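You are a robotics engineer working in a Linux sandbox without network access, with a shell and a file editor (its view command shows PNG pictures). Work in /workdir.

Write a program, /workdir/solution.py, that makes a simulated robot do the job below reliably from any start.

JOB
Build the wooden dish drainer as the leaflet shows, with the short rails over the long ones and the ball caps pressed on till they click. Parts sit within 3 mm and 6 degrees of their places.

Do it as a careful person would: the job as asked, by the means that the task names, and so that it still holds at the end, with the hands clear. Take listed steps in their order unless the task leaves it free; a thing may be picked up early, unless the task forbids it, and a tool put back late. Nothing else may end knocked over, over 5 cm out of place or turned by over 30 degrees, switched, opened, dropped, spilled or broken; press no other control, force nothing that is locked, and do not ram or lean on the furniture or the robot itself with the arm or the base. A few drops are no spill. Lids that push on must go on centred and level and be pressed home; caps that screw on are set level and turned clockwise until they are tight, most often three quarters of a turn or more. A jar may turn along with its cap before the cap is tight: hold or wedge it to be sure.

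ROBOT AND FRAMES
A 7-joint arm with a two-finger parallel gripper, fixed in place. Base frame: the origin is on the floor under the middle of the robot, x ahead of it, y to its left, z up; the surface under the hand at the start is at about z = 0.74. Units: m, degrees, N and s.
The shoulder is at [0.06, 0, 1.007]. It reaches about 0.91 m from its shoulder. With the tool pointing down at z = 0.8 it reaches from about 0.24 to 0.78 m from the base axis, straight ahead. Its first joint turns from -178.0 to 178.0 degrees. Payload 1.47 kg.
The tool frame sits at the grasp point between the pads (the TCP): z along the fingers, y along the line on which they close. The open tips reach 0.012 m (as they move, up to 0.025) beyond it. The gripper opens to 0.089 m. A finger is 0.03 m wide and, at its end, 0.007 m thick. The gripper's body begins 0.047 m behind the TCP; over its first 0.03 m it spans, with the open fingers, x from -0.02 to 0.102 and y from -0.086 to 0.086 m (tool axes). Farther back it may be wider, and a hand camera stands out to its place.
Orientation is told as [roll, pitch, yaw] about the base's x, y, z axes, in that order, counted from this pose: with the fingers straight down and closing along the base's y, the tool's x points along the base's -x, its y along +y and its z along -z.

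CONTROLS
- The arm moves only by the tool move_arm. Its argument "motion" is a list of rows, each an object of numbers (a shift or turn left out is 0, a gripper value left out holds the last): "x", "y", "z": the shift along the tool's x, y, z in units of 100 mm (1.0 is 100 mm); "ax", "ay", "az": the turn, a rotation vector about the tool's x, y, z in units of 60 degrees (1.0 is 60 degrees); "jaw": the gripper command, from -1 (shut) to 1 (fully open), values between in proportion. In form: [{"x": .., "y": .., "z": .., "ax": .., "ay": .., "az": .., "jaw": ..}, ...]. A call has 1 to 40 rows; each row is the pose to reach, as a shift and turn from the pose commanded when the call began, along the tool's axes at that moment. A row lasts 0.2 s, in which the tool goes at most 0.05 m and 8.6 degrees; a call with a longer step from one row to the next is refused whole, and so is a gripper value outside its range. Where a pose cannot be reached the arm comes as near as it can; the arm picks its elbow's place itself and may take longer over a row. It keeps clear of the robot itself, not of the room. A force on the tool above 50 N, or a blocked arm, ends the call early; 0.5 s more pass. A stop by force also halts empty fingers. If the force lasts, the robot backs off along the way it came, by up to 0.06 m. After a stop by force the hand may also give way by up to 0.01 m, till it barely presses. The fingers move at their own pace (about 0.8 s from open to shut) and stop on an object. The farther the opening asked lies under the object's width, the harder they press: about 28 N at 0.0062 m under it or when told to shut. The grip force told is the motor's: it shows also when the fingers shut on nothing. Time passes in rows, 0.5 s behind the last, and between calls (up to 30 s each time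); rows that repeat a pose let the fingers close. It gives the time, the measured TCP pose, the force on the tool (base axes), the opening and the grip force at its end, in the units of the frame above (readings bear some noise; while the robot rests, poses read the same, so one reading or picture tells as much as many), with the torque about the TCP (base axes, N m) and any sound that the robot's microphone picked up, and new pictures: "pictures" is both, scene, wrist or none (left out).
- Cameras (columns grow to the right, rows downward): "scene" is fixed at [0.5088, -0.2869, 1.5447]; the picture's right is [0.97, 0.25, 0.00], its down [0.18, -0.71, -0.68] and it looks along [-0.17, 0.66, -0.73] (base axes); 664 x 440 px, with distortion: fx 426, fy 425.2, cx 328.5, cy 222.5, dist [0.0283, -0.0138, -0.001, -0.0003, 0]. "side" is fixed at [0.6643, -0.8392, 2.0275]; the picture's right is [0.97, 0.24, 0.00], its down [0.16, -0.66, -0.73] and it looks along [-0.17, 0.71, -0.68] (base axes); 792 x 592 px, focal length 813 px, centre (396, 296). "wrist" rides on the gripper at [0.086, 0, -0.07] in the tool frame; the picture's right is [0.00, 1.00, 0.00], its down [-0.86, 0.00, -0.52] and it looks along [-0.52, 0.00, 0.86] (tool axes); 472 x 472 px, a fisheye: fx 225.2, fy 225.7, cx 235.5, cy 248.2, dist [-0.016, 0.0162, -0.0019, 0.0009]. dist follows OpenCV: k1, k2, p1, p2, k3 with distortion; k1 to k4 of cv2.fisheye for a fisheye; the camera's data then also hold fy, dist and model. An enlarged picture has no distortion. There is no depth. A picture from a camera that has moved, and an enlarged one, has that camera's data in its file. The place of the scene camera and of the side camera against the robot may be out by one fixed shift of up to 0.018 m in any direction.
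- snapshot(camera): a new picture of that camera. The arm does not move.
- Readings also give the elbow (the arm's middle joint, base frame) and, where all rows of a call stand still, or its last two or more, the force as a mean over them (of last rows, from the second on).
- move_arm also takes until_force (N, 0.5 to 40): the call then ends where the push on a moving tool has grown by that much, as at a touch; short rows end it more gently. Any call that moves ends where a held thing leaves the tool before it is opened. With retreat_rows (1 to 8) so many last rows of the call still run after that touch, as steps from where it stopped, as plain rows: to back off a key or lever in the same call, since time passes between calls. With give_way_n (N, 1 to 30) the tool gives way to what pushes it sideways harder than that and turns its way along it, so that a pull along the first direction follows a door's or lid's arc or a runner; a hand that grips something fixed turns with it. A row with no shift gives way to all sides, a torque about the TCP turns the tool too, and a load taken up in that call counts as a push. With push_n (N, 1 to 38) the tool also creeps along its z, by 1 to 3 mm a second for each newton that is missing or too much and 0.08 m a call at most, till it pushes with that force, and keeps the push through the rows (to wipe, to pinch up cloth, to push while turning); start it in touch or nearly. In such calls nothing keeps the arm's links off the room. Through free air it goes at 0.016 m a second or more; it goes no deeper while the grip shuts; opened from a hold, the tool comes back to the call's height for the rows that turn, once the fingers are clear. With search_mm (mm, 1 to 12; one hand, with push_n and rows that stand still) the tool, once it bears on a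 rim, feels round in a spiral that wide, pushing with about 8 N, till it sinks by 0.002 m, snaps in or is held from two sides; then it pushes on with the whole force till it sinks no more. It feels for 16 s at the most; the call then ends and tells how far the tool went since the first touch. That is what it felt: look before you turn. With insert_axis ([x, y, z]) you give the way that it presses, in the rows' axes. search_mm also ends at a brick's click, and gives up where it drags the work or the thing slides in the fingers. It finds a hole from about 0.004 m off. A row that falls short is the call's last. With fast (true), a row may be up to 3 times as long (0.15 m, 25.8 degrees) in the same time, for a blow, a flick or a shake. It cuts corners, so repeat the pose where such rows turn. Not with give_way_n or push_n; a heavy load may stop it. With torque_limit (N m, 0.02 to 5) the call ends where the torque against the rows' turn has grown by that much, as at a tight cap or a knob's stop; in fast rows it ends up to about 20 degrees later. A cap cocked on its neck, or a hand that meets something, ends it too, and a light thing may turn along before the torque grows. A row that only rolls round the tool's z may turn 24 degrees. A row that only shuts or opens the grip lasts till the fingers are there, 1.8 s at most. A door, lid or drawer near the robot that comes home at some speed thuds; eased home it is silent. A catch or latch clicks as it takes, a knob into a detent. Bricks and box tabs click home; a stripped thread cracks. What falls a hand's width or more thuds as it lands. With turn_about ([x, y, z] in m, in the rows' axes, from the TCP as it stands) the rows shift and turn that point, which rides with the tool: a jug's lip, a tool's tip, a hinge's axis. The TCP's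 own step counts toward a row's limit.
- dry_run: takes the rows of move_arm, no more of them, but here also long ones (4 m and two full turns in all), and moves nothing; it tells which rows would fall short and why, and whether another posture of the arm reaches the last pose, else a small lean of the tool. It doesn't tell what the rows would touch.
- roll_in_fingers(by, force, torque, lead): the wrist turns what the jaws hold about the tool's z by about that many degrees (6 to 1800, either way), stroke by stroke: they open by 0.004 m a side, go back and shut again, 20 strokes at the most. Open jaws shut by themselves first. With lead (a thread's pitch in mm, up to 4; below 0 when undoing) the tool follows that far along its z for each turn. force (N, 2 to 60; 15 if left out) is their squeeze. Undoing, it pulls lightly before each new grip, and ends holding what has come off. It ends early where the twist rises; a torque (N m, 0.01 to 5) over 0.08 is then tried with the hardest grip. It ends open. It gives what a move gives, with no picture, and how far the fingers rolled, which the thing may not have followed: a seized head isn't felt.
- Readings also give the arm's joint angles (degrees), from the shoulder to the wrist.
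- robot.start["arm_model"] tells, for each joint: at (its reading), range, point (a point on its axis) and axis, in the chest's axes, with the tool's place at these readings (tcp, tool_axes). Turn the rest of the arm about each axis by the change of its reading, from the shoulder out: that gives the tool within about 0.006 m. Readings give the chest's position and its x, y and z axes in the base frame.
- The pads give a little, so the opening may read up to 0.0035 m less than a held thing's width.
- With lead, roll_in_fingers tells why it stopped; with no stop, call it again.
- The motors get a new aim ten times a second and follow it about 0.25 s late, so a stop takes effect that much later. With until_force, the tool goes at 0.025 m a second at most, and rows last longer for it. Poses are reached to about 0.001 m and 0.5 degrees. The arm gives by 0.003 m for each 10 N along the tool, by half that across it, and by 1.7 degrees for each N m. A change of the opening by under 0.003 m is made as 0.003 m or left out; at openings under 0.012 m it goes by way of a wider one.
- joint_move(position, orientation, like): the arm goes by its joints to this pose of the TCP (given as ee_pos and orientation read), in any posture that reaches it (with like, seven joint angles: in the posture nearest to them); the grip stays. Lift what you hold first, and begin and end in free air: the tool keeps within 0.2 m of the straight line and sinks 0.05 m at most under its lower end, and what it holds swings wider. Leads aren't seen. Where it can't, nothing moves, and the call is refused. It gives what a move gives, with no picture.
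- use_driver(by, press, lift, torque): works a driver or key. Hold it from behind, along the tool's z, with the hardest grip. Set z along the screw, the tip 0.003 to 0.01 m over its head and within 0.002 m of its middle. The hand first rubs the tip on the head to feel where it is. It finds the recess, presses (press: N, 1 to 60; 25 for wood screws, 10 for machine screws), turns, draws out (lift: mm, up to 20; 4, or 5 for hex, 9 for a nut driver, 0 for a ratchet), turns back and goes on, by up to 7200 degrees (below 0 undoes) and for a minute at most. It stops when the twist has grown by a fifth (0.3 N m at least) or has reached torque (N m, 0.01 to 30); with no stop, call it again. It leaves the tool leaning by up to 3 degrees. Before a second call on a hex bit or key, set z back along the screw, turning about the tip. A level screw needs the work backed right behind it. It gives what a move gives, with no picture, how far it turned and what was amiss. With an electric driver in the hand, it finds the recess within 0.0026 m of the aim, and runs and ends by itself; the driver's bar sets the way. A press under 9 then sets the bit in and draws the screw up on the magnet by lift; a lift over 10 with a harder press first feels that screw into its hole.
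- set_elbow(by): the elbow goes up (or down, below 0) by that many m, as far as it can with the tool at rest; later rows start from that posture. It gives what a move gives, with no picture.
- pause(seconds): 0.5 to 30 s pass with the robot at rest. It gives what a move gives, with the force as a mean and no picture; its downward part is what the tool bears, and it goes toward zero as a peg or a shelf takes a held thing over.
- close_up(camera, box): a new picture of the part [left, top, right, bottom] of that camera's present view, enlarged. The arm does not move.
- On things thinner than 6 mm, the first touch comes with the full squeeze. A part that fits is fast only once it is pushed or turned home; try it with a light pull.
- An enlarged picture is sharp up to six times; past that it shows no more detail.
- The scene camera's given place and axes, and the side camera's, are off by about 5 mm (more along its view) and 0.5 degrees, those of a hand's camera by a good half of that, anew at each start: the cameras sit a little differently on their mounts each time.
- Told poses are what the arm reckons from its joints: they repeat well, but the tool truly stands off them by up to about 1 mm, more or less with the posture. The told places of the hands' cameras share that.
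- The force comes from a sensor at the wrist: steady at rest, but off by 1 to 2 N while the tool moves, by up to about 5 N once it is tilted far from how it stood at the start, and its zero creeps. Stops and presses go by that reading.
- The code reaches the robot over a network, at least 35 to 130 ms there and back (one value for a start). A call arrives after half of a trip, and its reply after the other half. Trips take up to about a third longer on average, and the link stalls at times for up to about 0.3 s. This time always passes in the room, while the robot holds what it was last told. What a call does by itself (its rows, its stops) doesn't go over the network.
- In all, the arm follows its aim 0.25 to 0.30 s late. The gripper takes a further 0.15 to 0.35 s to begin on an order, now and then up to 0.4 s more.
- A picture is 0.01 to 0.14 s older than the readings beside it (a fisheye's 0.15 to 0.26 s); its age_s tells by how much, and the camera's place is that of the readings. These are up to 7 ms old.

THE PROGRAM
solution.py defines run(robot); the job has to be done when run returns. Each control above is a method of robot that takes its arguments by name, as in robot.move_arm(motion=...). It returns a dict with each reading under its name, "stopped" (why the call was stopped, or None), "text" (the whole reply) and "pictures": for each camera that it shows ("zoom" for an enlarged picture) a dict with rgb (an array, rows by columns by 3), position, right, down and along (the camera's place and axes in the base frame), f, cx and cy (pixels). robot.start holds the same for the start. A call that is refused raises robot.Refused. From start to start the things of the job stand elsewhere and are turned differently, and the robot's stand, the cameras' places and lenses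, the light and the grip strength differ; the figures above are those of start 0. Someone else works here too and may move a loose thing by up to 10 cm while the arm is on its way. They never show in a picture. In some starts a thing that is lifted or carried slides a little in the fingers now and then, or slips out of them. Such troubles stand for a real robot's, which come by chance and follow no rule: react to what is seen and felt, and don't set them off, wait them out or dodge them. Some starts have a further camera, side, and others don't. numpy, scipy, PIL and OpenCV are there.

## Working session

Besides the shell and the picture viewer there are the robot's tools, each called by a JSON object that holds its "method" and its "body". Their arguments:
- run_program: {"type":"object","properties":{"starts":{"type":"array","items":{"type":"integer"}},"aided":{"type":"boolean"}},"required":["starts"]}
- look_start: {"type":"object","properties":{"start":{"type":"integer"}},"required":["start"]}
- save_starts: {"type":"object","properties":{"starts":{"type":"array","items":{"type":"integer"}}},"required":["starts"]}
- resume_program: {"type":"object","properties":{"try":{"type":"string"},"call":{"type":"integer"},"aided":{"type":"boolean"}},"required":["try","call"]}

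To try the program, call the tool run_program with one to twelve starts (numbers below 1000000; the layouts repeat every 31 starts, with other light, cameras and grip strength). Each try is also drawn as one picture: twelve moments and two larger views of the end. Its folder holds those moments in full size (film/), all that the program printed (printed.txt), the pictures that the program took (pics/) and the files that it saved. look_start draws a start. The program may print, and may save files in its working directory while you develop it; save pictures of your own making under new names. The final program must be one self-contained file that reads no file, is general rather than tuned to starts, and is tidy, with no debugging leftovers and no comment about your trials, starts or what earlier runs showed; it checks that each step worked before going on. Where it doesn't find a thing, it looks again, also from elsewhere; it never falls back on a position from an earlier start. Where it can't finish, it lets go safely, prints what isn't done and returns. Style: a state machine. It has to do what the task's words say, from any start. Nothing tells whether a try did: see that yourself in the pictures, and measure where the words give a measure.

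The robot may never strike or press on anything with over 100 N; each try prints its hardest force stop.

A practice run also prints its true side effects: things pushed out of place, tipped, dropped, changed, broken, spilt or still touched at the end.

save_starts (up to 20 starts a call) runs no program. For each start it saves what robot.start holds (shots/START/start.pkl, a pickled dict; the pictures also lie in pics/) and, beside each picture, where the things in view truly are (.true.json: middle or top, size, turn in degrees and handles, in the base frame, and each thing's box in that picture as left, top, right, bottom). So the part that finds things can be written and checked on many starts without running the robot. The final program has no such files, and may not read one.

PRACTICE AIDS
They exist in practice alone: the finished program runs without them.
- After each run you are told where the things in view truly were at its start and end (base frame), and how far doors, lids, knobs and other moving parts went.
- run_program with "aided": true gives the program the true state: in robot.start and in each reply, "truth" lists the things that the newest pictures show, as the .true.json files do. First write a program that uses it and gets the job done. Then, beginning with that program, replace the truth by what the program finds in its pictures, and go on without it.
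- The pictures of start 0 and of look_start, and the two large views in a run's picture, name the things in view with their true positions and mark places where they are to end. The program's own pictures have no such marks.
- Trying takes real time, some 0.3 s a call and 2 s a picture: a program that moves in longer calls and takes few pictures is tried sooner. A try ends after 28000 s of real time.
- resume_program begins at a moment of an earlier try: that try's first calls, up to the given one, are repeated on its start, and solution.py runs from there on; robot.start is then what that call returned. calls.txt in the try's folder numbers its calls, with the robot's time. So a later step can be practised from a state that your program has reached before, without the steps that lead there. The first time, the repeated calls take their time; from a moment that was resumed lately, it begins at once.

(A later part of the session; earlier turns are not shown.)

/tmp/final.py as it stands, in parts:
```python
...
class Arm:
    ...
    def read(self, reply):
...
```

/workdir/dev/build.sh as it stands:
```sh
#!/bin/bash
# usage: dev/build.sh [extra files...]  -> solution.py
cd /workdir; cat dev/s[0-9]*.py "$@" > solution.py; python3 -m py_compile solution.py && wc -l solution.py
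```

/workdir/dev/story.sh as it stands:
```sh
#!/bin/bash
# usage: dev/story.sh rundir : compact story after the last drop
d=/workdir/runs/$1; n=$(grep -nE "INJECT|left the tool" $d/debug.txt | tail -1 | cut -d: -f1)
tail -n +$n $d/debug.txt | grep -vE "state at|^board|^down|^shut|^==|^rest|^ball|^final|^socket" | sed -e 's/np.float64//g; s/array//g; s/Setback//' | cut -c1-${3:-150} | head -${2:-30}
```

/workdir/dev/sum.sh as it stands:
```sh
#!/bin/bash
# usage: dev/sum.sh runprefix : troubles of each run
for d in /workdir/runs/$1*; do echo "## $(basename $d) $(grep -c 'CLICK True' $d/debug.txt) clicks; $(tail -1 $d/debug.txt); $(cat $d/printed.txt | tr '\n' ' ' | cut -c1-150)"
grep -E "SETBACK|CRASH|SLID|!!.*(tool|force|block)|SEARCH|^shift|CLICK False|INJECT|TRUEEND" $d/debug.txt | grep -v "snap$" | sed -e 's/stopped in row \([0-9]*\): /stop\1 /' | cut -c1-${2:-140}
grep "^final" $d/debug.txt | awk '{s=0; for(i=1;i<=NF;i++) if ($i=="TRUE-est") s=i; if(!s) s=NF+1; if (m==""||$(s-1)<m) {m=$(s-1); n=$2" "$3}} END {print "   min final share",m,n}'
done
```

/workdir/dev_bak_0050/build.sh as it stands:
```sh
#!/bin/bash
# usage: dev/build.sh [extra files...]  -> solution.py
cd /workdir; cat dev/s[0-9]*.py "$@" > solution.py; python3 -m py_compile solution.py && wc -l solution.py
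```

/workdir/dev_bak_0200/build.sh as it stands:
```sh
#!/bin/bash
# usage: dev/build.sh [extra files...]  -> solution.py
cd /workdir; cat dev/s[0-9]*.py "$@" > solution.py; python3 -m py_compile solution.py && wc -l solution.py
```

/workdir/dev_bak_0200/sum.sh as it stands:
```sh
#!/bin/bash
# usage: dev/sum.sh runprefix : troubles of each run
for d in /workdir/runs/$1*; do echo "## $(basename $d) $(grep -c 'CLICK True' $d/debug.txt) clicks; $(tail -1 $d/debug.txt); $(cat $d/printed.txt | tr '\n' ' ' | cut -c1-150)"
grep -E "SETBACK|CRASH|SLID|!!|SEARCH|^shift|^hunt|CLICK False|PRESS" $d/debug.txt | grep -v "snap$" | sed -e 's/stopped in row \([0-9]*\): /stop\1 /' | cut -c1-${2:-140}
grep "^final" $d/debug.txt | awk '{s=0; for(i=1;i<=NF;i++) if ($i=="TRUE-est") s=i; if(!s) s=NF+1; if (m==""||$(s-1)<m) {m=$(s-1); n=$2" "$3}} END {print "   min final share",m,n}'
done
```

```bash
cd /workdir; dev/story.sh 034_start160 30; echo; dev/story.sh 034_start162 30; python3 - <<'EOF'
import cv2,numpy as np,glob
ims=[]
for n in (157,158,160,162,164):
    im=cv2.imread(f'runs/034_start{n}/film.png'); ims.append(im[600:1000,18:622])
ims.append(ims[0]*0)
cv2.imwrite('v/a.png',np.vstack([np.hstack(ims[:3]),np.hstack(ims[3:])]))
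EOF
```

```text
INJECT ball cap 14 20 30 call 539
SETBACK ('injected drop') 
hunt [0.4176 0.5608 0.772 ] [((-0.06), ([0.474, 0.539, 0.777]))]
measure 0.658 [(0.66, 9), (0.65, 8), (0.65, 16), (0.64, 25), (0.64, 25), (0.63, 27), (0.63, 49)] [0.04 0.05 0.1  0.69 0.87 0.  ]
study ball cap [0.4747 0.5407 0.7639] [ 0.19  0.15 -0.13 -9.16 -0.94  0.  ] 171 0.5029
   pic 50 tilt 12.2 
SETBACK ('a ball cap lies where the hand cannot get at it') 
measure 0.7043 [(0.7, 85), (0.69, 85), (0.67, 83), (0.67, 83), (0.66, 17), (0.66, 29), (0.65, 37)] [0.08 0.04 0.06 0.49 0.41 0.  ]
study ball cap [0.4843 0.5411 0.7753] [-0.02  0.06 -0.2  -1.43  0.64  0.  ] 169 0.4643
   pic 51 tilt 85.7 
SETBACK ('a ball cap lies where the hand cannot get at it') 
measure 0.7063 [(0.71, 24), (0.7, 25), (0.7, 32), (0.7, 35), (0.69, 21), (0.69, 31), (0.68, 28)] [0.04 0.07 0.13 0.98 1.03 0.  ]
study ball cap [0.471  0.5444 0.766 ] [ 0.07 -0.27 -0.14  1.15  0.64  0.  ] 163 0.488
   pic 52 tilt 24.4 
SETBACK ('a ball cap lies where the hand cannot get at it') 
measure 0.7263 [(0.73, 83), (0.72, 83), (0.7, 24), (0.69, 13), (0.69, 25), (0.69, 84), (0.69, 26)] [0.08 0.05 0.05 0.46 0.37 0.  ]
study ball cap [0.4836 0.5413 0.7757] [-0.03 -0.04 -0.12 -0.46  1.21  0.  ] 189 0.4295
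   pic 53 tilt 84.7 
SETBACK ('a ball cap lies where the hand cannot get at it') 
measure 0.6248 [(0.62, 19), (0.62, 20), (0.6, 23), (0.6, 24), (0.6, 30), (0.6, 13), (0.59, 84)] [0.05 0.05 0.12 0.8  0.92 0.  ]
study ball cap [0.4758 0.54   0.7648] [-0.09 -0.09 -0.22 -6.6  -2.57  0.  ] 136 0.4564
   pic 54 tilt 17.6 
SETBACK ('a ball cap lies where the hand cannot get at it') 
measure 0.6664 [(0.67, 86), (0.66, 67), (0.65, 68), (0.65, 67), (0.65, 69), (0.65, 71), (0.64, 61)] [0.11 0.04 0.07 0.44 0.4  0.  ]
study ball cap [0.4842 0.5411 0.7743] [-0.49  0.25  0.42 -0.63 -2.03  0.  ] 201 0.5154
   pic 55 tilt 84.1 
SETBACK ('a ball cap lies where the hand cannot get at it') 
measure 0.6719 [(0.67, 86), (0.66, 86), (0.64, 19), (0.64, 18), (0.64, 83), (0.63, 83), (0.62, 67)] [0.14 0.04 0.08 0.46 0.4  0.  ]
study ball cap [0.4842 0.5414 0.7753] [-0.22 -0.08 -0.03 -0.99  0.71  0.  ] 191 0.5306
   pic 56 tilt 86.3 

INJECT ball cap 14 19 27 call 592
SETBACK ('injected drop') 
hunt [0.4367 0.5278 0.772 ] [((-0.08), ([0.382, 0.473, 0.777]))]
measure 0.7225 [(0.72, 106), (0.7, 105), (0.7, 113), (0.67, 114), (0.61, 27), (0.61, 30), (0.61, 23)] [0.08 0.04 0.04 0.25 0.27 0.  ]
study ball cap [0.3716 0.4653 0.7808] [-0.32  0.02  0.02 -0.1  -0.77  0.  ] 201 0.3911
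   pic 48 tilt 105.5 
SETBACK ('a ball cap lies where the hand cannot get at it') 
measure 0.755 [(0.76, 103), (0.74, 103), (0.71, 103), (0.69, 103), (0.6, 49), (0.6, 52), (0.6, 46)] [0.07 0.05 0.04 0.26 0.28 0.  ]
study ball cap [0.3718 0.4656 0.7789] [ 0.04 -0.2  -0.03  0.4   0.87  0.  ] 274 0.5547
   pic 49 tilt 104.1 
SETBACK ('a ball cap lies where the hand cannot get at it') 
measure 0.7465 [(0.75, 106), (0.72, 104), (0.7, 103), (0.7, 113), (0.68, 103), (0.65, 114), (0.61, 29)] [0.08 0.04 0.05 0.25 0.31 0.  ]
study ball cap [0.3716 0.4655 0.78  ] [-0.1   0.05 -0.1  -0.1   0.63  0.  ] 280 0.5405
   pic 50 tilt 106.9 
SETBACK ('a ball cap lies where the hand cannot get at it') 
measure 0.6666 [(0.67, 104), (0.62, 105), (0.61, 119), (0.57, 20), (0.57, 20), (0.57, 25), (0.57, 119)] [0.07 0.05 0.04 0.26 0.28 0.  ]
study ball cap [0.3716 0.4651 0.7802] [ 0.14  0.06 -0.17 -0.07  0.48  0.  ] 209 0.4336
   pic 51 tilt 104.8 
SETBACK ('a ball cap lies where the hand cannot get at it') 
measure 0.6692 [(0.67, 104), (0.65, 104), (0.64, 104), (0.61, 103), (0.53, 24), (0.53, 28), (0.53, 27)] [0.08 0.05 0.03 0.26 0.27 0.  ]
study ball cap [0.372  0.4657 0.7799] [-0.29 -0.16 -0.05  0.99 -0.1   0.  ] 242 0.5127
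   pic 52 tilt 103.9 
SETBACK ('a ball cap lies where the hand cannot get at it') 
measure 0.646 [(0.65, 104), (0.62, 104), (0.61, 113), (0.6, 51), (0.6, 50), (0.59, 51), (0.59, 52)] [0.08 0.05 0.06 0.29 0.36 0.  ]
study ball cap [0.3718 0.4654 0.7797] [ 0.03 -0.09  0.04  0.47  1.09  0.  ] 170 0.445
   pic 53 tilt 105.3 
SETBACK ('a ball cap lies where the hand cannot get at it') 
measure 0.6351 [(0.64, 118), (0.64, 105), (0.62, 116), (0.61, 117), (0.61, 119), (0.59, 108), (0.58, 53)] [0.07 0.05 0.04 0.25 0.31 0.  ]
study ball cap [0.3715 0.4654 0.7801] [-0.25  0.04 -0.04 -0.29  0.32  0.  ] 211 0.4597
   pic 54 tilt 104.8 
```

View /workdir/v/a.png

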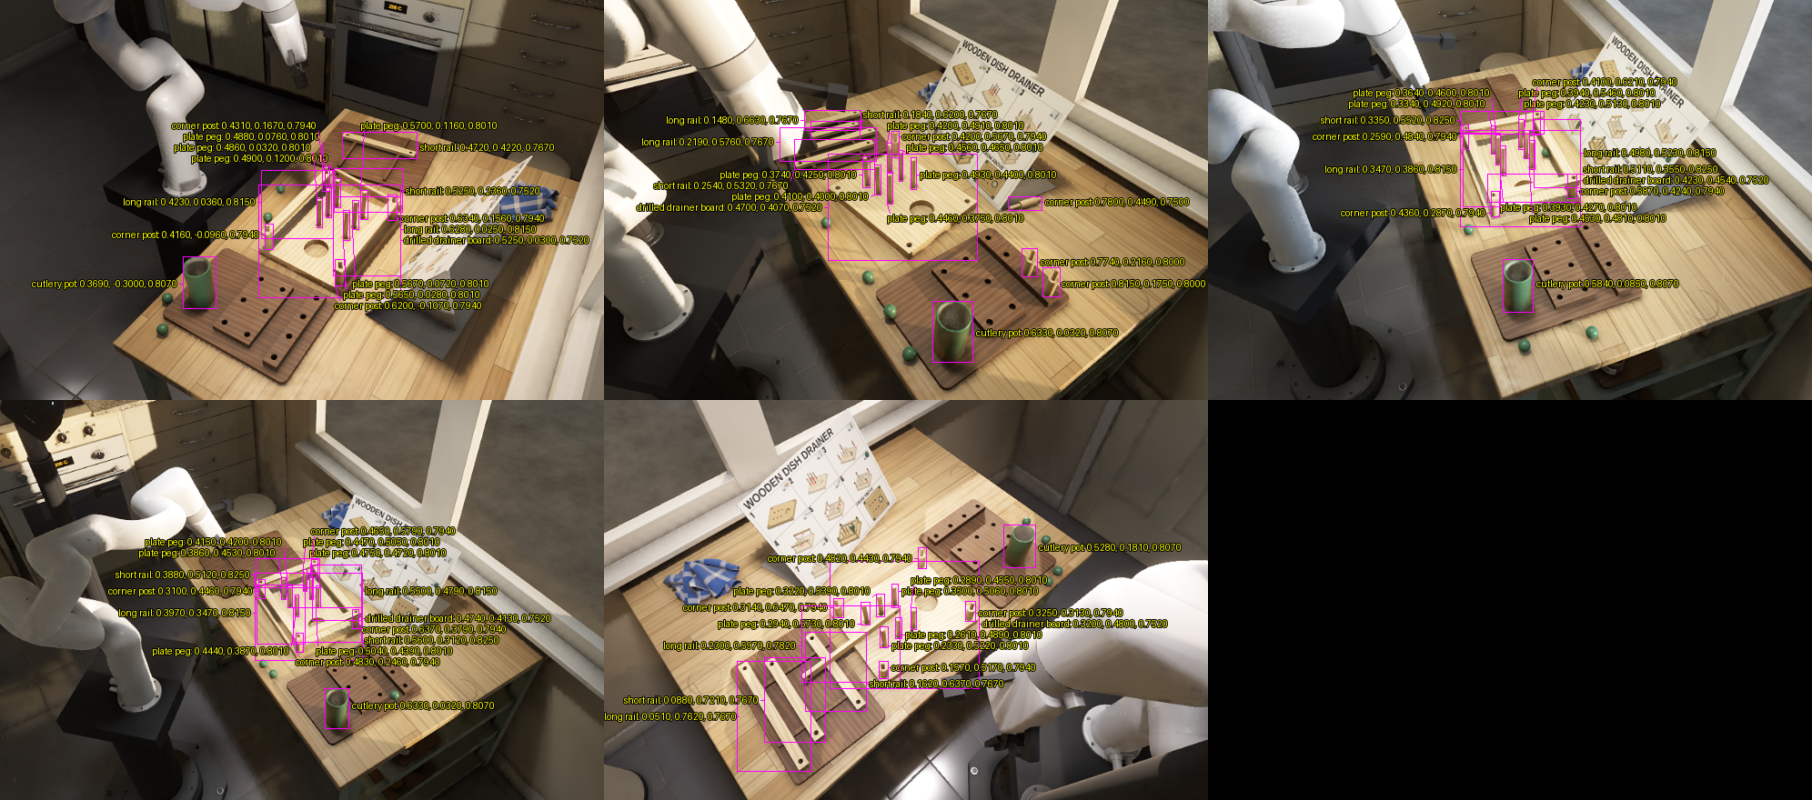

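```bash
cd /workdir; python3 - <<'EOF'
import glob,re
n=0;picks=0
for f in sorted(glob.glob('runs/0[123]*/debug.txt')):
    r=f[5:8]
    if r not in('011','013','014','017','018','024','025','032','033','034'): continue
    L=open(f).read().split('\n'); n+=1; picks+=sum(l.startswith('shut') for l in L)
    for i,l in enumerate(L):
        if ('left the tool' in l and '!!' in l) or ('slipped' in l):
            st=[x for x in L[:i] if x.startswith('==')][-1]
            h=[x for x in L[i:] if x.startswith('hunt')][:1]
            s=[x for x in L[i:] if x.startswith('study')][:1]; t=[x for x in L[i:] if x.startswith('   pic')][:1]
            print(f[5:17],st[3:24].split('[')[0],re.findall(r'row \d+',l),l[-12:],'|',h and h[0][5:27],'->',s and re.findall(r'\[[^\]]*\]',s[0])[0],t and t[0].split('tilt')[-1][:8])
print(n,picks)
EOF
```

```text
011_start0/d pick 400.3  ['row 5'] ed one [] [] | [] -> [] []
011_start4/d carry 434.9  ['row 7'] ed one [] [] | [] -> [] []
013_start0/d carry peg 180.8  ['row 9'] red one None | [0.48   0.3699 0.772 ] -> [0.4523 0.3439 0.7452]  90 yaw 
017_start33/ carry peg 190.7  ['row 9'] red one None | [ 0.5502 -0.1279  0.77 -> [ 0.6096 -0.1042  0.7735]  82 yaw 
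017_start37/ carry peg 96.9  ['row 11'] red one None | [0.4581 0.4559 0.772 ] -> [0.4598 0.377  0.7697]  90 yaw 
017_start38/ carry ball cap 763.1  ['row 18'] red one None | [0.5906 0.2325 0.772 ] -> [0.5795 0.2487 0.7557]  106.3 
018_start63/ carry peg 381.4  ['row 21'] red one None | [0.3723 0.0159 0.772 ] -> [0.2895 0.0773 0.7708]  90 yaw 
018_start63/ carry peg 536.6  ['row 15'] red one None | [0.3724 0.014  0.772 ] -> [ 0.3926 -0.0006  0.764 ]  180 yaw
018_start71/ carry long rail 535.5 ['row 8'] red one None | [0.196  0.6388 0.772 ] -> [0.1458 0.5922 0.771 ]  175 yaw
018_start71/ pick short rail 756.8 ['row 5'] red one None | [0.091  0.7169 0.772 ] -> [0.092  0.7149 0.7618]  0 yaw 3
024_start94/ carry peg 127.2  ['row 7'] red one None | [ 0.4607 -0.1795  0.77 -> [ 0.4513 -0.1376  0.7452]  99 yaw 
024_start96/ carry peg 187.8  ['row 6'] red one None | [0.6572 0.2457 0.772 ] -> [0.6677 0.274  0.7584]  90 yaw 
024_start96/ pick peg 331.5  ['row 5'] red one None | [0.6763 0.2436 0.772 ] -> [0.6411 0.2923 0.7584]  90 yaw 
024_start96/ pick ball cap 789.9  ['row 5'] red one None | [0.3076 0.2873 0.772 ] -> [0.1971 0.3689 0.7557]  103.8 
024_start98/ carry ball cap 671.5  ['row 15'] red one None | [0.5442 0.3733 0.772 ] -> [0.4941 0.259  0.7554]  104.1 
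025_start103 carry long rail 422.3 ['row 5'] red one None | [0.5305 0.5151 0.772 ] -> [0.5098 0.5674 0.7659]  3 yaw -
032_start134 carry ball cap 481.0  ['row 16'] red one thud | [ 0.5687 -0.0569  0.77 -> [ 0.5696 -0.0938  0.7521]  0.2 
033_start126 carry long rail 411.4 ['row 7'] red one None | [0.4994 0.343  0.772 ] -> [0.4891 0.3897 0.7619]  0 yaw 2
033_start126 carry short rail 593. ['row 4'] red one None | [0.5146 0.3465 0.772 ] -> [0.4873 0.4019 0.7621]  0 yaw 1
033_start126 carry ball cap 701.0  ['row 7'] , thud, thud | [0.4051 0.0173 0.772 ] -> [] []
033_start129 carry peg 178.4  ['row 12'] red one None | [0.5061 0.3928 0.772 ] -> [0.4806 0.3944 0.7696]  90 yaw 
033_start129 carry short rail 573. ['row 5'] red one None | [0.2916 0.5909 0.772 ] -> [0.2989 0.5731 0.7399]  0 yaw 4
034_start157 pick peg 242.5  ['row 6'] red one None | [ 0.5817 -0.1515  0.77 -> [ 0.6196 -0.1074  0.7748]  82 yaw 
034_start157 pick short rail 1242. ['row 5'] red one None | [0.4818 0.3118 0.772 ] -> [0.4815 0.3107 0.7621]  0 yaw 1
034_start160 pick long rail 760.0  ['row 5'] red one None | [0.1242 0.7525 0.772 ] -> [0.1231 0.7517 0.7619]  0 yaw 4
56 1077
```

```bash
cd /workdir; dev/build.sh dev/dbg.py
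```

```text
2289 solution.py
```

{"method": "run_program", "body": {"starts": [12,13,14,15,16,17,18,19,20]}}

```text
start 12: the program ran to its end; ended at 1115 s after 581 calls; force stops 0; side effects: none; picture: runs/035_start12/film.png
truly, at the start (base frame, m): drilled drainer board middle [0.443, 0.459, 0.752], turned -39.0 degrees; plate peg middle [0.569, 0.223, 0.807], turned -45.0 degrees; plate peg middle [0.619, 0.173, 0.807], turned -45.0 degrees; plate peg middle [0.668, 0.124, 0.807], turned -45.0 degrees; plate peg middle [0.612, 0.265, 0.807], turned -45.0 degrees; plate peg middle [0.661, 0.216, 0.807], turned -45.0 degrees; plate peg middle [0.711, 0.166, 0.807], turned -45.0 degrees; corner post middle [0.656, 0.334, 0.8], turned -45.0 degrees; corner post middle [0.697, 0.293, 0.8], turned -45.0 degrees; corner post middle [0.738, 0.252, 0.8], turned -45.0 degrees; corner post middle [0.779, 0.211, 0.8], turned -45.0 degrees; long rail middle [0.102, 0.681, 0.767], turned 49.0 degrees; short rail middle [0.144, 0.645, 0.767], turned 49.0 degrees; long rail middle [0.187, 0.608, 0.767], turned 49.0 degrees; short rail middle [0.229, 0.571, 0.767], turned 49.0 degrees; cutlery pot middle [0.566, 0.083, 0.807], turned 67.0 degrees
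truly, at the end (base frame, m): drilled drainer board middle [0.443, 0.459, 0.752], turned -39.0 degrees; plate peg middle [0.433, 0.518, 0.801], turned 36.0 degrees; plate peg middle [0.349, 0.483, 0.801], turned 6.0 degrees; plate peg middle [0.418, 0.428, 0.801], turned -69.0 degrees; plate peg middle [0.399, 0.545, 0.801], turned -24.0 degrees; plate peg middle [0.468, 0.49, 0.801], turned -68.0 degrees; plate peg middle [0.384, 0.455, 0.801], turned 52.0 degrees; corner post middle [0.403, 0.621, 0.794], turned 52.0 degrees; corner post middle [0.609, 0.456, 0.794], turned 7.0 degrees; corner post middle [0.276, 0.462, 0.794], turned 21.0 degrees; corner post middle [0.482, 0.297, 0.794], turned -83.0 degrees; long rail middle [0.102, 0.681, 0.767], turned 49.0 degrees; short rail middle [0.144, 0.645, 0.767], turned 49.0 degrees; long rail middle [0.436, 0.555, 0.769], turned -40.0 degrees; short rail middle [0.229, 0.571, 0.767], turned 49.0 degrees; cutlery pot middle [0.566, 0.083, 0.807], turned 67.0 degrees
Not done: 2 x long rail, 2 x short rail, 4 x ball cap, 1 x cutlery pot still to be fitted (a long rail cannot be brought into a good hold).

start 13: the program ran to its end; ended at 876 s after 504 calls; force stops 0; side effects: none; picture: runs/035_start13/film.png
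truly, at the start (base frame, m): drilled drainer board middle [0.51, 0.0, 0.752], turned -90.0 degrees; plate peg middle [0.46, -0.245, 0.807], turned -90.0 degrees; plate peg middle [0.46, -0.315, 0.807], turned -90.0 degrees; plate peg middle [0.46, -0.385, 0.807], turned -90.0 degrees; plate peg middle [0.52, -0.245, 0.807], turned -90.0 degrees; plate peg middle [0.52, -0.315, 0.807], turned -90.0 degrees; plate peg middle [0.52, -0.385, 0.807], turned -90.0 degrees; corner post middle [0.6, -0.228, 0.8], turned -90.0 degrees; corner post middle [0.6, -0.286, 0.8], turned -90.0 degrees; corner post middle [0.6, -0.344, 0.8], turned -90.0 degrees; corner post middle [0.6, -0.402, 0.8], turned -90.0 degrees; long rail middle [0.475, 0.406, 0.767], turned 8.0 degrees; short rail middle [0.483, 0.351, 0.767], turned 8.0 degrees; long rail middle [0.491, 0.295, 0.767], turned 8.0 degrees; short rail middle [0.499, 0.24, 0.767], turned 8.0 degrees; cutlery pot middle [0.37, -0.375, 0.807], turned -90.0 degrees
truly, at the end (base frame, m): drilled drainer board middle [0.51, 0.0, 0.752], turned -90.0 degrees; plate peg middle [0.55, 0.044, 0.801], turned 1.0 degrees; plate peg middle [0.47, 0.088, 0.801], turned -30.0 degrees; plate peg middle [0.47, 0.0, 0.801], turned -120.0 degrees; plate peg middle [0.55, 0.088, 0.801], turned -43.0 degrees; plate peg middle [0.55, 0.0, 0.801], turned -119.0 degrees; plate peg middle [0.47, 0.044, 0.801], turned 0.0 degrees; corner post middle [0.612, 0.132, 0.794], turned 0.0 degrees; corner post middle [0.612, -0.132, 0.794], turned -30.0 degrees; corner post middle [0.408, 0.132, 0.794], turned 0.0 degrees; corner post middle [0.408, -0.132, 0.794], turned -75.0 degrees; long rail middle [0.409, 0.0, 0.815], turned -90.0 degrees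; short rail middle [0.51, -0.132, 0.825], turned 0.0 degrees; long rail middle [0.613, 0.001, 0.815], turned -90.0 degrees; short rail middle [0.51, 0.132, 0.825], turned 0.0 degrees; cutlery pot middle [0.51, -0.072, 0.801], turned -135.0 degrees
The dish drainer is built.

start 14: the program ran to its end; ended at 833 s after 474 calls; force stops 0; side effects: none; picture: runs/035_start14/film.png
truly, at the start (base frame, m): drilled drainer board middle [0.366, -0.308, 0.752], turned -129.0 degrees; plate peg middle [0.152, -0.428, 0.807], turned -135.0 degrees; plate peg middle [0.103, -0.477, 0.807], turned -135.0 degrees; plate peg middle [0.053, -0.527, 0.807], turned -135.0 degrees; plate peg middle [0.195, -0.47, 0.807], turned -135.0 degrees; plate peg middle [0.145, -0.52, 0.807], turned -135.0 degrees; plate peg middle [0.096, -0.569, 0.807], turned -135.0 degrees; corner post middle [0.263, -0.515, 0.8], turned -135.0 degrees; corner post middle [0.222, -0.556, 0.8], turned -135.0 degrees; corner post middle [0.181, -0.597, 0.8], turned -135.0 degrees; corner post middle [0.14, -0.638, 0.8], turned -135.0 degrees; long rail middle [0.641, 0.027, 0.767], turned -47.0 degrees; short rail middle [0.6, -0.012, 0.767], turned -47.0 degrees; long rail middle [0.559, -0.05, 0.767], turned -47.0 degrees; short rail middle [0.519, -0.088, 0.767], turned -47.0 degrees; cutlery pot middle [-0.003, -0.456, 0.807], turned -135.0 degrees
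truly, at the end (base frame, m): drilled drainer board middle [0.367, -0.308, 0.752], turned -129.0 degrees; plate peg middle [0.426, -0.3, 0.801], turned -159.0 degrees; plate peg middle [0.392, -0.215, 0.801], turned -85.0 degrees; plate peg middle [0.335, -0.283, 0.801], turned -159.0 degrees; plate peg middle [0.453, -0.266, 0.801], turned -100.0 degrees; plate peg middle [0.398, -0.334, 0.801], turned -159.0 degrees; plate peg middle [0.364, -0.249, 0.801], turned -159.0 degrees; corner post middle [0.529, -0.272, 0.794], turned -25.0 degrees; corner post middle [0.362, -0.475, 0.794], turned -99.0 degrees; corner post middle [0.372, -0.142, 0.794], turned -39.0 degrees; corner post middle [0.204, -0.346, 0.794], turned -115.0 degrees; long rail middle [0.288, -0.244, 0.815], turned -130.0 degrees; short rail middle [0.283, -0.411, 0.825], turned -39.0 degrees; long rail middle [0.446, -0.374, 0.815], turned -130.0 degrees; short rail middle [0.451, -0.207, 0.825], turned -39.0 degrees; cutlery pot middle [0.32, -0.364, 0.801], turned -159.0 degrees
The dish drainer is built.

start 15: the program ran to its end; ended at 953 s after 552 calls; force stops 0; side effects: none; picture: runs/035_start15/film.png
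truly, at the start (base frame, m): drilled drainer board middle [0.394, 0.454, 0.752], turned -39.0 degrees; plate peg middle [0.534, 0.258, 0.807], turned -45.0 degrees; plate peg middle [0.583, 0.208, 0.807], turned -45.0 degrees; plate peg middle [0.633, 0.159, 0.807], turned -45.0 degrees; plate peg middle [0.576, 0.3, 0.807], turned -45.0 degrees; plate peg middle [0.626, 0.251, 0.807], turned -45.0 degrees; plate peg middle [0.675, 0.201, 0.807], turned -45.0 degrees; corner post middle [0.621, 0.369, 0.8], turned -45.0 degrees; corner post middle [0.662, 0.328, 0.8], turned -45.0 degrees; corner post middle [0.703, 0.287, 0.8], turned -45.0 degrees; corner post middle [0.744, 0.246, 0.8], turned -45.0 degrees; long rail middle [0.121, 0.735, 0.767], turned 46.0 degrees; short rail middle [0.161, 0.696, 0.767], turned 46.0 degrees; long rail middle [0.201, 0.657, 0.767], turned 46.0 degrees; short rail middle [0.242, 0.618, 0.767], turned 46.0 degrees; cutlery pot middle [0.551, 0.125, 0.807], turned -99.0 degrees
truly, at the end (base frame, m): drilled drainer board middle [0.395, 0.454, 0.752], turned -39.0 degrees; plate peg middle [0.386, 0.513, 0.801], turned 36.0 degrees; plate peg middle [0.301, 0.479, 0.801], turned -10.0 degrees; plate peg middle [0.369, 0.423, 0.801], turned 50.0 degrees; plate peg middle [0.352, 0.541, 0.801], turned -10.0 degrees; plate peg middle [0.42, 0.485, 0.801], turned 36.0 degrees; plate peg middle [0.335, 0.451, 0.801], turned 51.0 degrees; corner post middle [0.357, 0.617, 0.794], turned 51.0 degrees; corner post middle [0.562, 0.45, 0.794], turned 20.0 degrees; corner post middle [0.228, 0.459, 0.794], turned 52.0 degrees; corner post middle [0.432, 0.292, 0.794], turned -25.0 degrees; long rail middle [0.33, 0.376, 0.815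], turned 141.0 degrees; short rail middle [0.497, 0.371, 0.825], turned 51.0 degrees; long rail middle [0.46, 0.534, 0.815], turned 141.0 degrees; short rail middle [0.292, 0.538, 0.825], turned 51.0 degrees; cutlery pot middle [0.451, 0.408, 0.801], turned -153.0 degrees
The dish drainer is built.

start 16: the program ran to its end; ended at 837 s after 488 calls; force stops 0; side effects: none; picture: runs/035_start16/film.png
truly, at the start (base frame, m): drilled drainer board middle [0.488, 0.05, 0.752], turned -92.0 degrees; plate peg middle [0.41, -0.195, 0.807], turned -90.0 degrees; plate peg middle [0.41, -0.265, 0.807], turned -90.0 degrees; plate peg middle [0.41, -0.335, 0.807], turned -90.0 degrees; plate peg middle [0.47, -0.195, 0.807], turned -90.0 degrees; plate peg middle [0.47, -0.265, 0.807], turned -90.0 degrees; plate peg middle [0.47, -0.335, 0.807], turned -90.0 degrees; corner post middle [0.55, -0.178, 0.8], turned -90.0 degrees; corner post middle [0.55, -0.236, 0.8], turned -90.0 degrees; corner post middle [0.55, -0.294, 0.8], turned -90.0 degrees; corner post middle [0.55, -0.352, 0.8], turned -90.0 degrees; long rail middle [0.465, 0.49, 0.767], turned 2.0 degrees; short rail middle [0.467, 0.434, 0.767], turned 2.0 degrees; long rail middle [0.468, 0.378, 0.767], turned 2.0 degrees; short rail middle [0.47, 0.322, 0.767], turned 2.0 degrees; cutlery pot middle [0.347, -0.276, 0.807], turned 13.0 degrees
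truly, at the end (base frame, m): drilled drainer board middle [0.488, 0.05, 0.752], turned -92.0 degrees; plate peg middle [0.53, 0.093, 0.801], turned 13.0 degrees; plate peg middle [0.451, 0.139, 0.801], turned -64.0 degrees; plate peg middle [0.448, 0.051, 0.801], turned 31.0 degrees; plate peg middle [0.531, 0.137, 0.801], turned -47.0 degrees; plate peg middle [0.528, 0.049, 0.801], turned -2.0 degrees; plate peg middle [0.449, 0.095, 0.801], turned -1.0 degrees; corner post middle [0.594, 0.179, 0.794], turned 29.0 degrees; corner post middle [0.586, -0.085, 0.794], turned -31.0 degrees; corner post middle [0.39, 0.185, 0.794], turned 88.0 degrees; corner post middle [0.382, -0.079, 0.794], turned -75.0 degrees; long rail middle [0.386, 0.053, 0.815], turned 88.0 degrees; short rail middle [0.484, -0.082, 0.825], turned -2.0 degrees; long rail middle [0.591, 0.048, 0.815], turned -92.0 degrees; short rail middle [0.492, 0.182, 0.825], turned -1.0 degrees; cutlery pot middle [0.485, -0.023, 0.801], turned -34.0 degrees
The dish drainer is built.

start 17: the program ran to its end; ended at 842 s after 505 calls; force stops 0; side effects: none; picture: runs/035_start17/film.png
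truly, at the start (base frame, m): drilled drainer board middle [0.535, 0.021, 0.752], turned -89.0 degrees; plate peg middle [0.46, -0.245, 0.807], turned -90.0 degrees; plate peg middle [0.46, -0.315, 0.807], turned -90.0 degrees; plate peg middle [0.46, -0.385, 0.807], turned -90.0 degrees; plate peg middle [0.52, -0.245, 0.807], turned -90.0 degrees; plate peg middle [0.52, -0.315, 0.807], turned -90.0 degrees; plate peg middle [0.52, -0.385, 0.807], turned -90.0 degrees; corner post middle [0.6, -0.228, 0.8], turned -90.0 degrees; corner post middle [0.6, -0.286, 0.8], turned -90.0 degrees; corner post middle [0.6, -0.344, 0.8], turned -90.0 degrees; corner post middle [0.6, -0.402, 0.8], turned -90.0 degrees; long rail middle [0.461, 0.433, 0.767], turned -2.0 degrees; short rail middle [0.46, 0.377, 0.767], turned -2.0 degrees; long rail middle [0.458, 0.321, 0.767], turned -2.0 degrees; short rail middle [0.457, 0.265, 0.767], turned -2.0 degrees; cutlery pot middle [0.389, -0.334, 0.807], turned 96.0 degrees
truly, at the end (base frame, m): drilled drainer board middle [0.535, 0.021, 0.752], turned -89.0 degrees; plate peg middle [0.575, 0.066, 0.801], turned 2.0 degrees; plate peg middle [0.494, 0.109, 0.801], turned -89.0 degrees; plate peg middle [0.495, 0.021, 0.801], turned 16.0 degrees; plate peg middle [0.574, 0.11, 0.801], turned -44.0 degrees; plate peg middle [0.575, 0.022, 0.801], turned 1.0 degrees; plate peg middle [0.495, 0.065, 0.801], turned 1.0 degrees; corner post middle [0.636, 0.155, 0.794], turned 31.0 degrees; corner post middle [0.64, -0.109, 0.794], turned -59.0 degrees; corner post middle [0.432, 0.152, 0.794], turned 1.0 degrees; corner post middle [0.436, -0.112, 0.794], turned -74.0 degrees; long rail middle [0.433, 0.02, 0.815],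 turned -89.0 degrees; short rail middle [0.538, -0.111, 0.825], turned 1.0 degrees; long rail middle [0.638, 0.023, 0.815], turned -89.0 degrees; short rail middle [0.533, 0.153, 0.825], turned 1.0 degrees; cutlery pot middle [0.537, -0.051, 0.801], turned 52.0 degrees
The dish drainer is built.

start 18: the program ran to its end; ended at 1141 s after 641 calls; force stops 0; side effects: none; picture: runs/035_start18/film.png
truly, at the start (base frame, m): drilled drainer board middle [0.446, 0.418, 0.752], turned -44.0 degrees; plate peg middle [0.569, 0.223, 0.807], turned -45.0 degrees; plate peg middle [0.619, 0.173, 0.807], turned -45.0 degrees; plate peg middle [0.668, 0.124, 0.807], turned -45.0 degrees; plate peg middle [0.612, 0.265, 0.807], turned -45.0 degrees; plate peg middle [0.661, 0.216, 0.807], turned -45.0 degrees; plate peg middle [0.711, 0.166, 0.807], turned -45.0 degrees; corner post middle [0.656, 0.334, 0.8], turned -45.0 degrees; corner post middle [0.697, 0.293, 0.8], turned -45.0 degrees; corner post middle [0.738, 0.252, 0.8], turned -45.0 degrees; corner post middle [0.779, 0.211, 0.8], turned -45.0 degrees; long rail middle [0.124, 0.743, 0.767], turned 45.0 degrees; short rail middle [0.164, 0.703, 0.767], turned 45.0 degrees; long rail middle [0.203, 0.663, 0.767], turned 45.0 degrees; short rail middle [0.242, 0.623, 0.767], turned 45.0 degrees; cutlery pot middle [0.598, 0.067, 0.807], turned -45.0 degrees
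truly, at the end (base frame, m): drilled drainer board middle [0.446, 0.418, 0.752], turned -44.0 degrees; plate peg middle [0.442, 0.477, 0.801], turned 31.0 degrees; plate peg middle [0.355, 0.45, 0.801], turned 2.0 degrees; plate peg middle [0.418, 0.389, 0.801], turned 46.0 degrees; plate peg middle [0.41, 0.507, 0.801], turned -14.0 degrees; plate peg middle [0.474, 0.446, 0.801], turned 47.0 degrees; plate peg middle [0.387, 0.419, 0.801], turned 46.0 degrees; corner post middle [0.422, 0.583, 0.794], turned 61.0 degrees; corner post middle [0.612, 0.4, 0.794], turned 31.0 degrees; corner post middle [0.281, 0.436, 0.794], turned 16.0 degrees; corner post middle [0.471, 0.253, 0.794], turned 31.0 degrees; long rail middle [0.376, 0.345, 0.815], turned 136.0 degrees; short rail middle [0.542, 0.326, 0.825], turned 46.0 degrees; long rail middle [0.517, 0.492, 0.815], turned -44.0 degrees; short rail middle [0.351, 0.509, 0.825], turned 46.0 degrees; cutlery pot middle [0.498, 0.368, 0.801], turned -89.0 degrees
The dish drainer is built.

start 19: the program ran to its end; ended at 1166 s after 658 calls; force stops 0; side effects: none; picture: runs/035_start19/film.png
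truly, at the start (base frame, m): drilled drainer board middle [0.519, 0.017, 0.752], turned -86.0 degrees; plate peg middle [0.46, -0.245, 0.807], turned -90.0 degrees; plate peg middle [0.46, -0.315, 0.807], turned -90.0 degrees; plate peg middle [0.46, -0.385, 0.807], turned -90.0 degrees; plate peg middle [0.52, -0.245, 0.807], turned -90.0 degrees; plate peg middle [0.52, -0.315, 0.807], turned -90.0 degrees; plate peg middle [0.52, -0.385, 0.807], turned -90.0 degrees; corner post middle [0.6, -0.228, 0.8], turned -90.0 degrees; corner post middle [0.6, -0.286, 0.8], turned -90.0 degrees; corner post middle [0.6, -0.344, 0.8], turned -90.0 degrees; corner post middle [0.6, -0.402, 0.8], turned -90.0 degrees; long rail middle [0.479, 0.409, 0.767], turned 5.0 degrees; short rail middle [0.484, 0.353, 0.767], turned 5.0 degrees; long rail middle [0.489, 0.297, 0.767], turned 5.0 degrees; short rail middle [0.494, 0.241, 0.767], turned 5.0 degrees; cutlery pot middle [0.37, -0.375, 0.807], turned -90.0 degrees
truly, at the end (base frame, m): drilled drainer board middle [0.519, 0.017, 0.752], turned -86.0 degrees; plate peg middle [0.556, 0.064, 0.801], turned 4.0 degrees; plate peg middle [0.473, 0.102, 0.801], turned -15.0 degrees; plate peg middle [0.479, 0.015, 0.801], turned -101.0 degrees; plate peg middle [0.553, 0.108, 0.801], turned -38.0 degrees; plate peg middle [0.559, 0.02, 0.801], turned -127.0 degrees; plate peg middle [0.476, 0.058, 0.801], turned 4.0 degrees; corner post middle [0.612, 0.156, 0.794], turned 5.0 degrees; corner post middle [0.63, -0.108, 0.794], turned -26.0 degrees; corner post middle [0.408, 0.142, 0.794], turned 5.0 degrees; corner post middle [0.427, -0.122, 0.794], turned -71.0 degrees; long rail middle [0.418, 0.01, 0.815],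 turned -86.0 degrees; short rail middle [0.528, -0.115, 0.825], turned 4.0 degrees; long rail middle [0.622, 0.024, 0.815], turned -86.0 degrees; short rail middle [0.51, 0.149, 0.825], turned 4.0 degrees; cutlery pot middle [0.523, -0.055, 0.801], turned -131.0 degrees
The dish drainer is built.

start 20: the program ran to its end; ended at 888 s after 485 calls; force stops 0; side effects: none; picture: runs/035_start20/film.png
truly, at the start (base frame, m): drilled drainer board middle [0.419, 0.45, 0.752], turned -46.0 degrees; plate peg middle [0.569, 0.223, 0.807], turned -45.0 degrees; plate peg middle [0.619, 0.173, 0.807], turned -45.0 degrees; plate peg middle [0.668, 0.124, 0.807], turned -45.0 degrees; plate peg middle [0.612, 0.265, 0.807], turned -45.0 degrees; plate peg middle [0.661, 0.216, 0.807], turned -45.0 degrees; plate peg middle [0.711, 0.166, 0.807], turned -45.0 degrees; corner post middle [0.656, 0.334, 0.8], turned -45.0 degrees; corner post middle [0.697, 0.293, 0.8], turned -45.0 degrees; corner post middle [0.738, 0.252, 0.8], turned -45.0 degrees; corner post middle [0.779, 0.211, 0.8], turned -45.0 degrees; long rail middle [0.096, 0.727, 0.767], turned 54.0 degrees; short rail middle [0.141, 0.694, 0.767], turned 54.0 degrees; long rail middle [0.186, 0.661, 0.767], turned 54.0 degrees; short rail middle [0.232, 0.629, 0.767], turned 54.0 degrees; cutlery pot middle [0.598, 0.067, 0.807], turned -45.0 degrees
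truly, at the end (base frame, m): drilled drainer board middle [0.419, 0.45, 0.752], turned -46.0 degrees; plate peg middle [0.417, 0.509, 0.801], turned 29.0 degrees; plate peg middle [0.329, 0.486, 0.801], turned -1.0 degrees; plate peg middle [0.39, 0.422, 0.801], turned 44.0 degrees; plate peg middle [0.386, 0.541, 0.801], turned -16.0 degrees; plate peg middle [0.448, 0.478, 0.801], turned 44.0 degrees; plate peg middle [0.359, 0.454, 0.801], turned 44.0 degrees; corner post middle [0.401, 0.616, 0.794], turned 44.0 degrees; corner post middle [0.584, 0.426, 0.794], turned 30.0 degrees; corner post middle [0.254, 0.474, 0.794], turned 13.0 degrees; corner post middle [0.437, 0.285, 0.794], turned 44.0 degrees; long rail middle [0.345, 0.38, 0.815], turned 134.0 degrees; short rail middle [0.511, 0.355, 0.825], turned 44.0 degrees; long rail middle [0.493, 0.522, 0.815], turned 134.0 degrees; short rail middle [0.328, 0.545, 0.825], turned 44.0 degrees; cutlery pot middle [0.469, 0.399, 0.801], turned 89.0 degrees
The dish drainer is built.
```

```bash
cd /workdir && ls runs | tail -20 && dev/sum.sh 035 | head -100
```

```text
033_start128
033_start129
033_start131
033_start132
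033_start133
034_start155
034_start157
034_start158
034_start160
034_start162
034_start164
035_start12
035_start13
035_start14
035_start15
035_start16
035_start17
035_start18
035_start19
035_start20
## 035_start12 0 clicks; cpu 201.3433 calls 581; Not done: 2 x long rail, 2 x short rail, 4 x ball cap, 1 x cutlery pot still to be fitted (a long rail cannot be brought into a good hold). 
shift 7.1683 [ 78.15   0.62   0.79   0.    -0.   -29.21] 0.042
shift 4.4277 [21.59  0.6   0.79 -0.03 -1.15 -1.6 ] 0.042
shift 6.2811 [ 15.71   0.63   0.79   0.01   0.05 -15.72] 0.042
shift 6.4244 [ 15.72   0.63   0.79  -0.02  -0.07 -15.74] 0.042
shift 6.586 [21.5   0.63  0.8  -0.03 -1.2  -1.62] 0.042
shift 7.129 [40.75  0.56  0.79  0.    0.09 -0.6 ] 0.042
shift 8.3349 [ 43.94   0.54   0.79   0.07   0.03 -64.1 ] 0.042
shift 9.6332 [45.3   0.66  0.79 -0.15  0.04 74.37] 0.042
shift 9.8485 [  45.17    0.66    0.79    0.1    -0.03 -104.98] 0.042
shift 8.6037 [41.11  0.45  0.79  0.    0.06 -1.27] 0.042
shift 10.5811 [38.68  0.65  0.79 -0.14  0.08 61.6 ] 0.042
shift 10.8982 [38.63  0.65  0.79  0.02 -0.01 61.3 ] 0.042
shift 11.4699 [ 53.67   0.43   0.79  -0.03  -0.05 146.52] 0.042
shift 11.7408 [69.13  0.56  0.79 -0.17  0.06 70.72] 0.042
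shift 14.2114 [65.58  0.69  0.79 -0.19  0.05 74.08] 0.042
   min final share  
## 035_start13 4 clicks; cpu 133.2013 calls 504; The dish drainer is built. 
SLID peg [0.4703 0.0421 0.795 ] [ 1.72  0.77  1.22 -0.02  0.56 -0.02] 112 0.6474
SLID long rail [ 0.4079 -0.0008  0.8582] [-0.61 -0.1  -2.79  0.01  1.43  0.01] 200 0.6515
SETBACK Setback('a ball cap is not where it was') 
   min final share 0.4385 cutlery pot
## 035_start14 4 clicks; cpu 121.0191 calls 474; The dish drainer is built. 
SLID peg [ 0.3625 -0.2475  0.7934] [ 1.71  0.04 -4.11 -0.09  0.54  0.  ] 129 0.6386
   min final share 0.4121 cutlery pot
## 035_start15 4 clicks; cpu 152.7705 calls 552; The dish drainer is built. 
shift 10.1724 [  9.68   0.68   0.77  19.39  -1.79 -95.28] 0.044
shift 42.4494 [ 15.64   0.76   0.77  -5.94 -14.64 -22.07] 0.044
   min final share 0.3736 cutlery pot
## 035_start16 4 clicks; cpu 121.6316 calls 488; The dish drainer is built. 
SLID cutlery pot [ 0.4868 -0.0212  0.8479] [-0.31 -0.21 -2.44  0.12 -0.13 -0.  ] 253 0.5163
   min final share 0.0 post [0.
## 035_start17 4 clicks; cpu 127.077 calls 505; The dish drainer is built. 
SLID short rail [ 0.5398 -0.11    0.857 ] [-0.82  0.1  -5.26 -0.07  2.44  0.07] 159 0.5889
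   min final share 0.456 cutlery pot
## 035_start18 4 clicks; cpu 169.0304 calls 641; The dish drainer is built. 
SLID long rail [0.5186 0.4888 0.8556] [-2.64 -0.36  3.3   0.   -3.18  0.18] 139 0.4469
SETBACK Setback('a long rail does not go in') 
SEARCH None [ 2.16  1.73 29.54] [ 0.11 -0.29  7.75]
SETBACK Setback('a long rail does not go in') 
SEARCH None [ 1.3   1.58 29.37] [ 0.02 -0.24  7.56]
SETBACK Setback('a long rail does not go in') 
   !! call 294 move_arm stop5 the held thing left the tool; the commanded pose is now the measured one None
SETBACK Setback('stop5 the held thing left the tool; the commanded pose is now the measured one') 
shift 5.7115 [48.29  0.41  0.77 -0.29 -4.99 -3.29] 0.044
SLID ball cap [0.4124 0.5659 0.8643] [-2.74  0.25  1.21 -0.15  0.   -0.02] 141 0.746
SLID ball cap [0.2709 0.4177 0.8659] [ 2.24  0.12  0.53 -0.26  0.    0.04] 119 0.5833
   min final share 0.2875 cutlery pot
## 035_start19 4 clicks; cpu 216.5792 calls 658; The dish drainer is built. 
SLID peg [0.5537 0.1083 0.7807] [ 0.99 -0.88 -1.23 -0.3  -0.3  -0.  ] 150 0.838
   !! call 62 move_arm stop14 the held thing left the tool; the commanded pose is now the measured one None
SETBACK Setback('stop14 the held thing left the tool; the commanded pose is now the measured one') 
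shift 11.4864 [ -4.94   0.52   0.8   35.16  -2.83 -94.59] 0.03
SLID post [ 0.6319 -0.1064  0.7836] [ 0.14 -1.28  0.43 -0.49  0.2  -0.  ] 136 0.7234
   !! call 309 move_arm stop6 the held thing left the tool; the commanded pose is now the measured one None
SETBACK Setback('stop6 the held thing left the tool; the commanded pose is now the measured one') 
shift 28.071 [ 17.15   0.64   0.77  -0.    -0.01 -15.33] 0.029
SETBACK Setback('a ball cap is not where it was') 
SETBACK Setback('a ball cap is not where it was') 
   min final share 0.3352 cutlery pot
## 035_start20 4 clicks; cpu 123.3183 calls 485; The dish drainer is built. 
SLID cutlery pot [0.4698 0.3974 0.85  ] [ 1.73 -0.01 -0.03  0.05  1.01  0.  ] 244 0.5
   min final share 0.3223 cutlery pot
```

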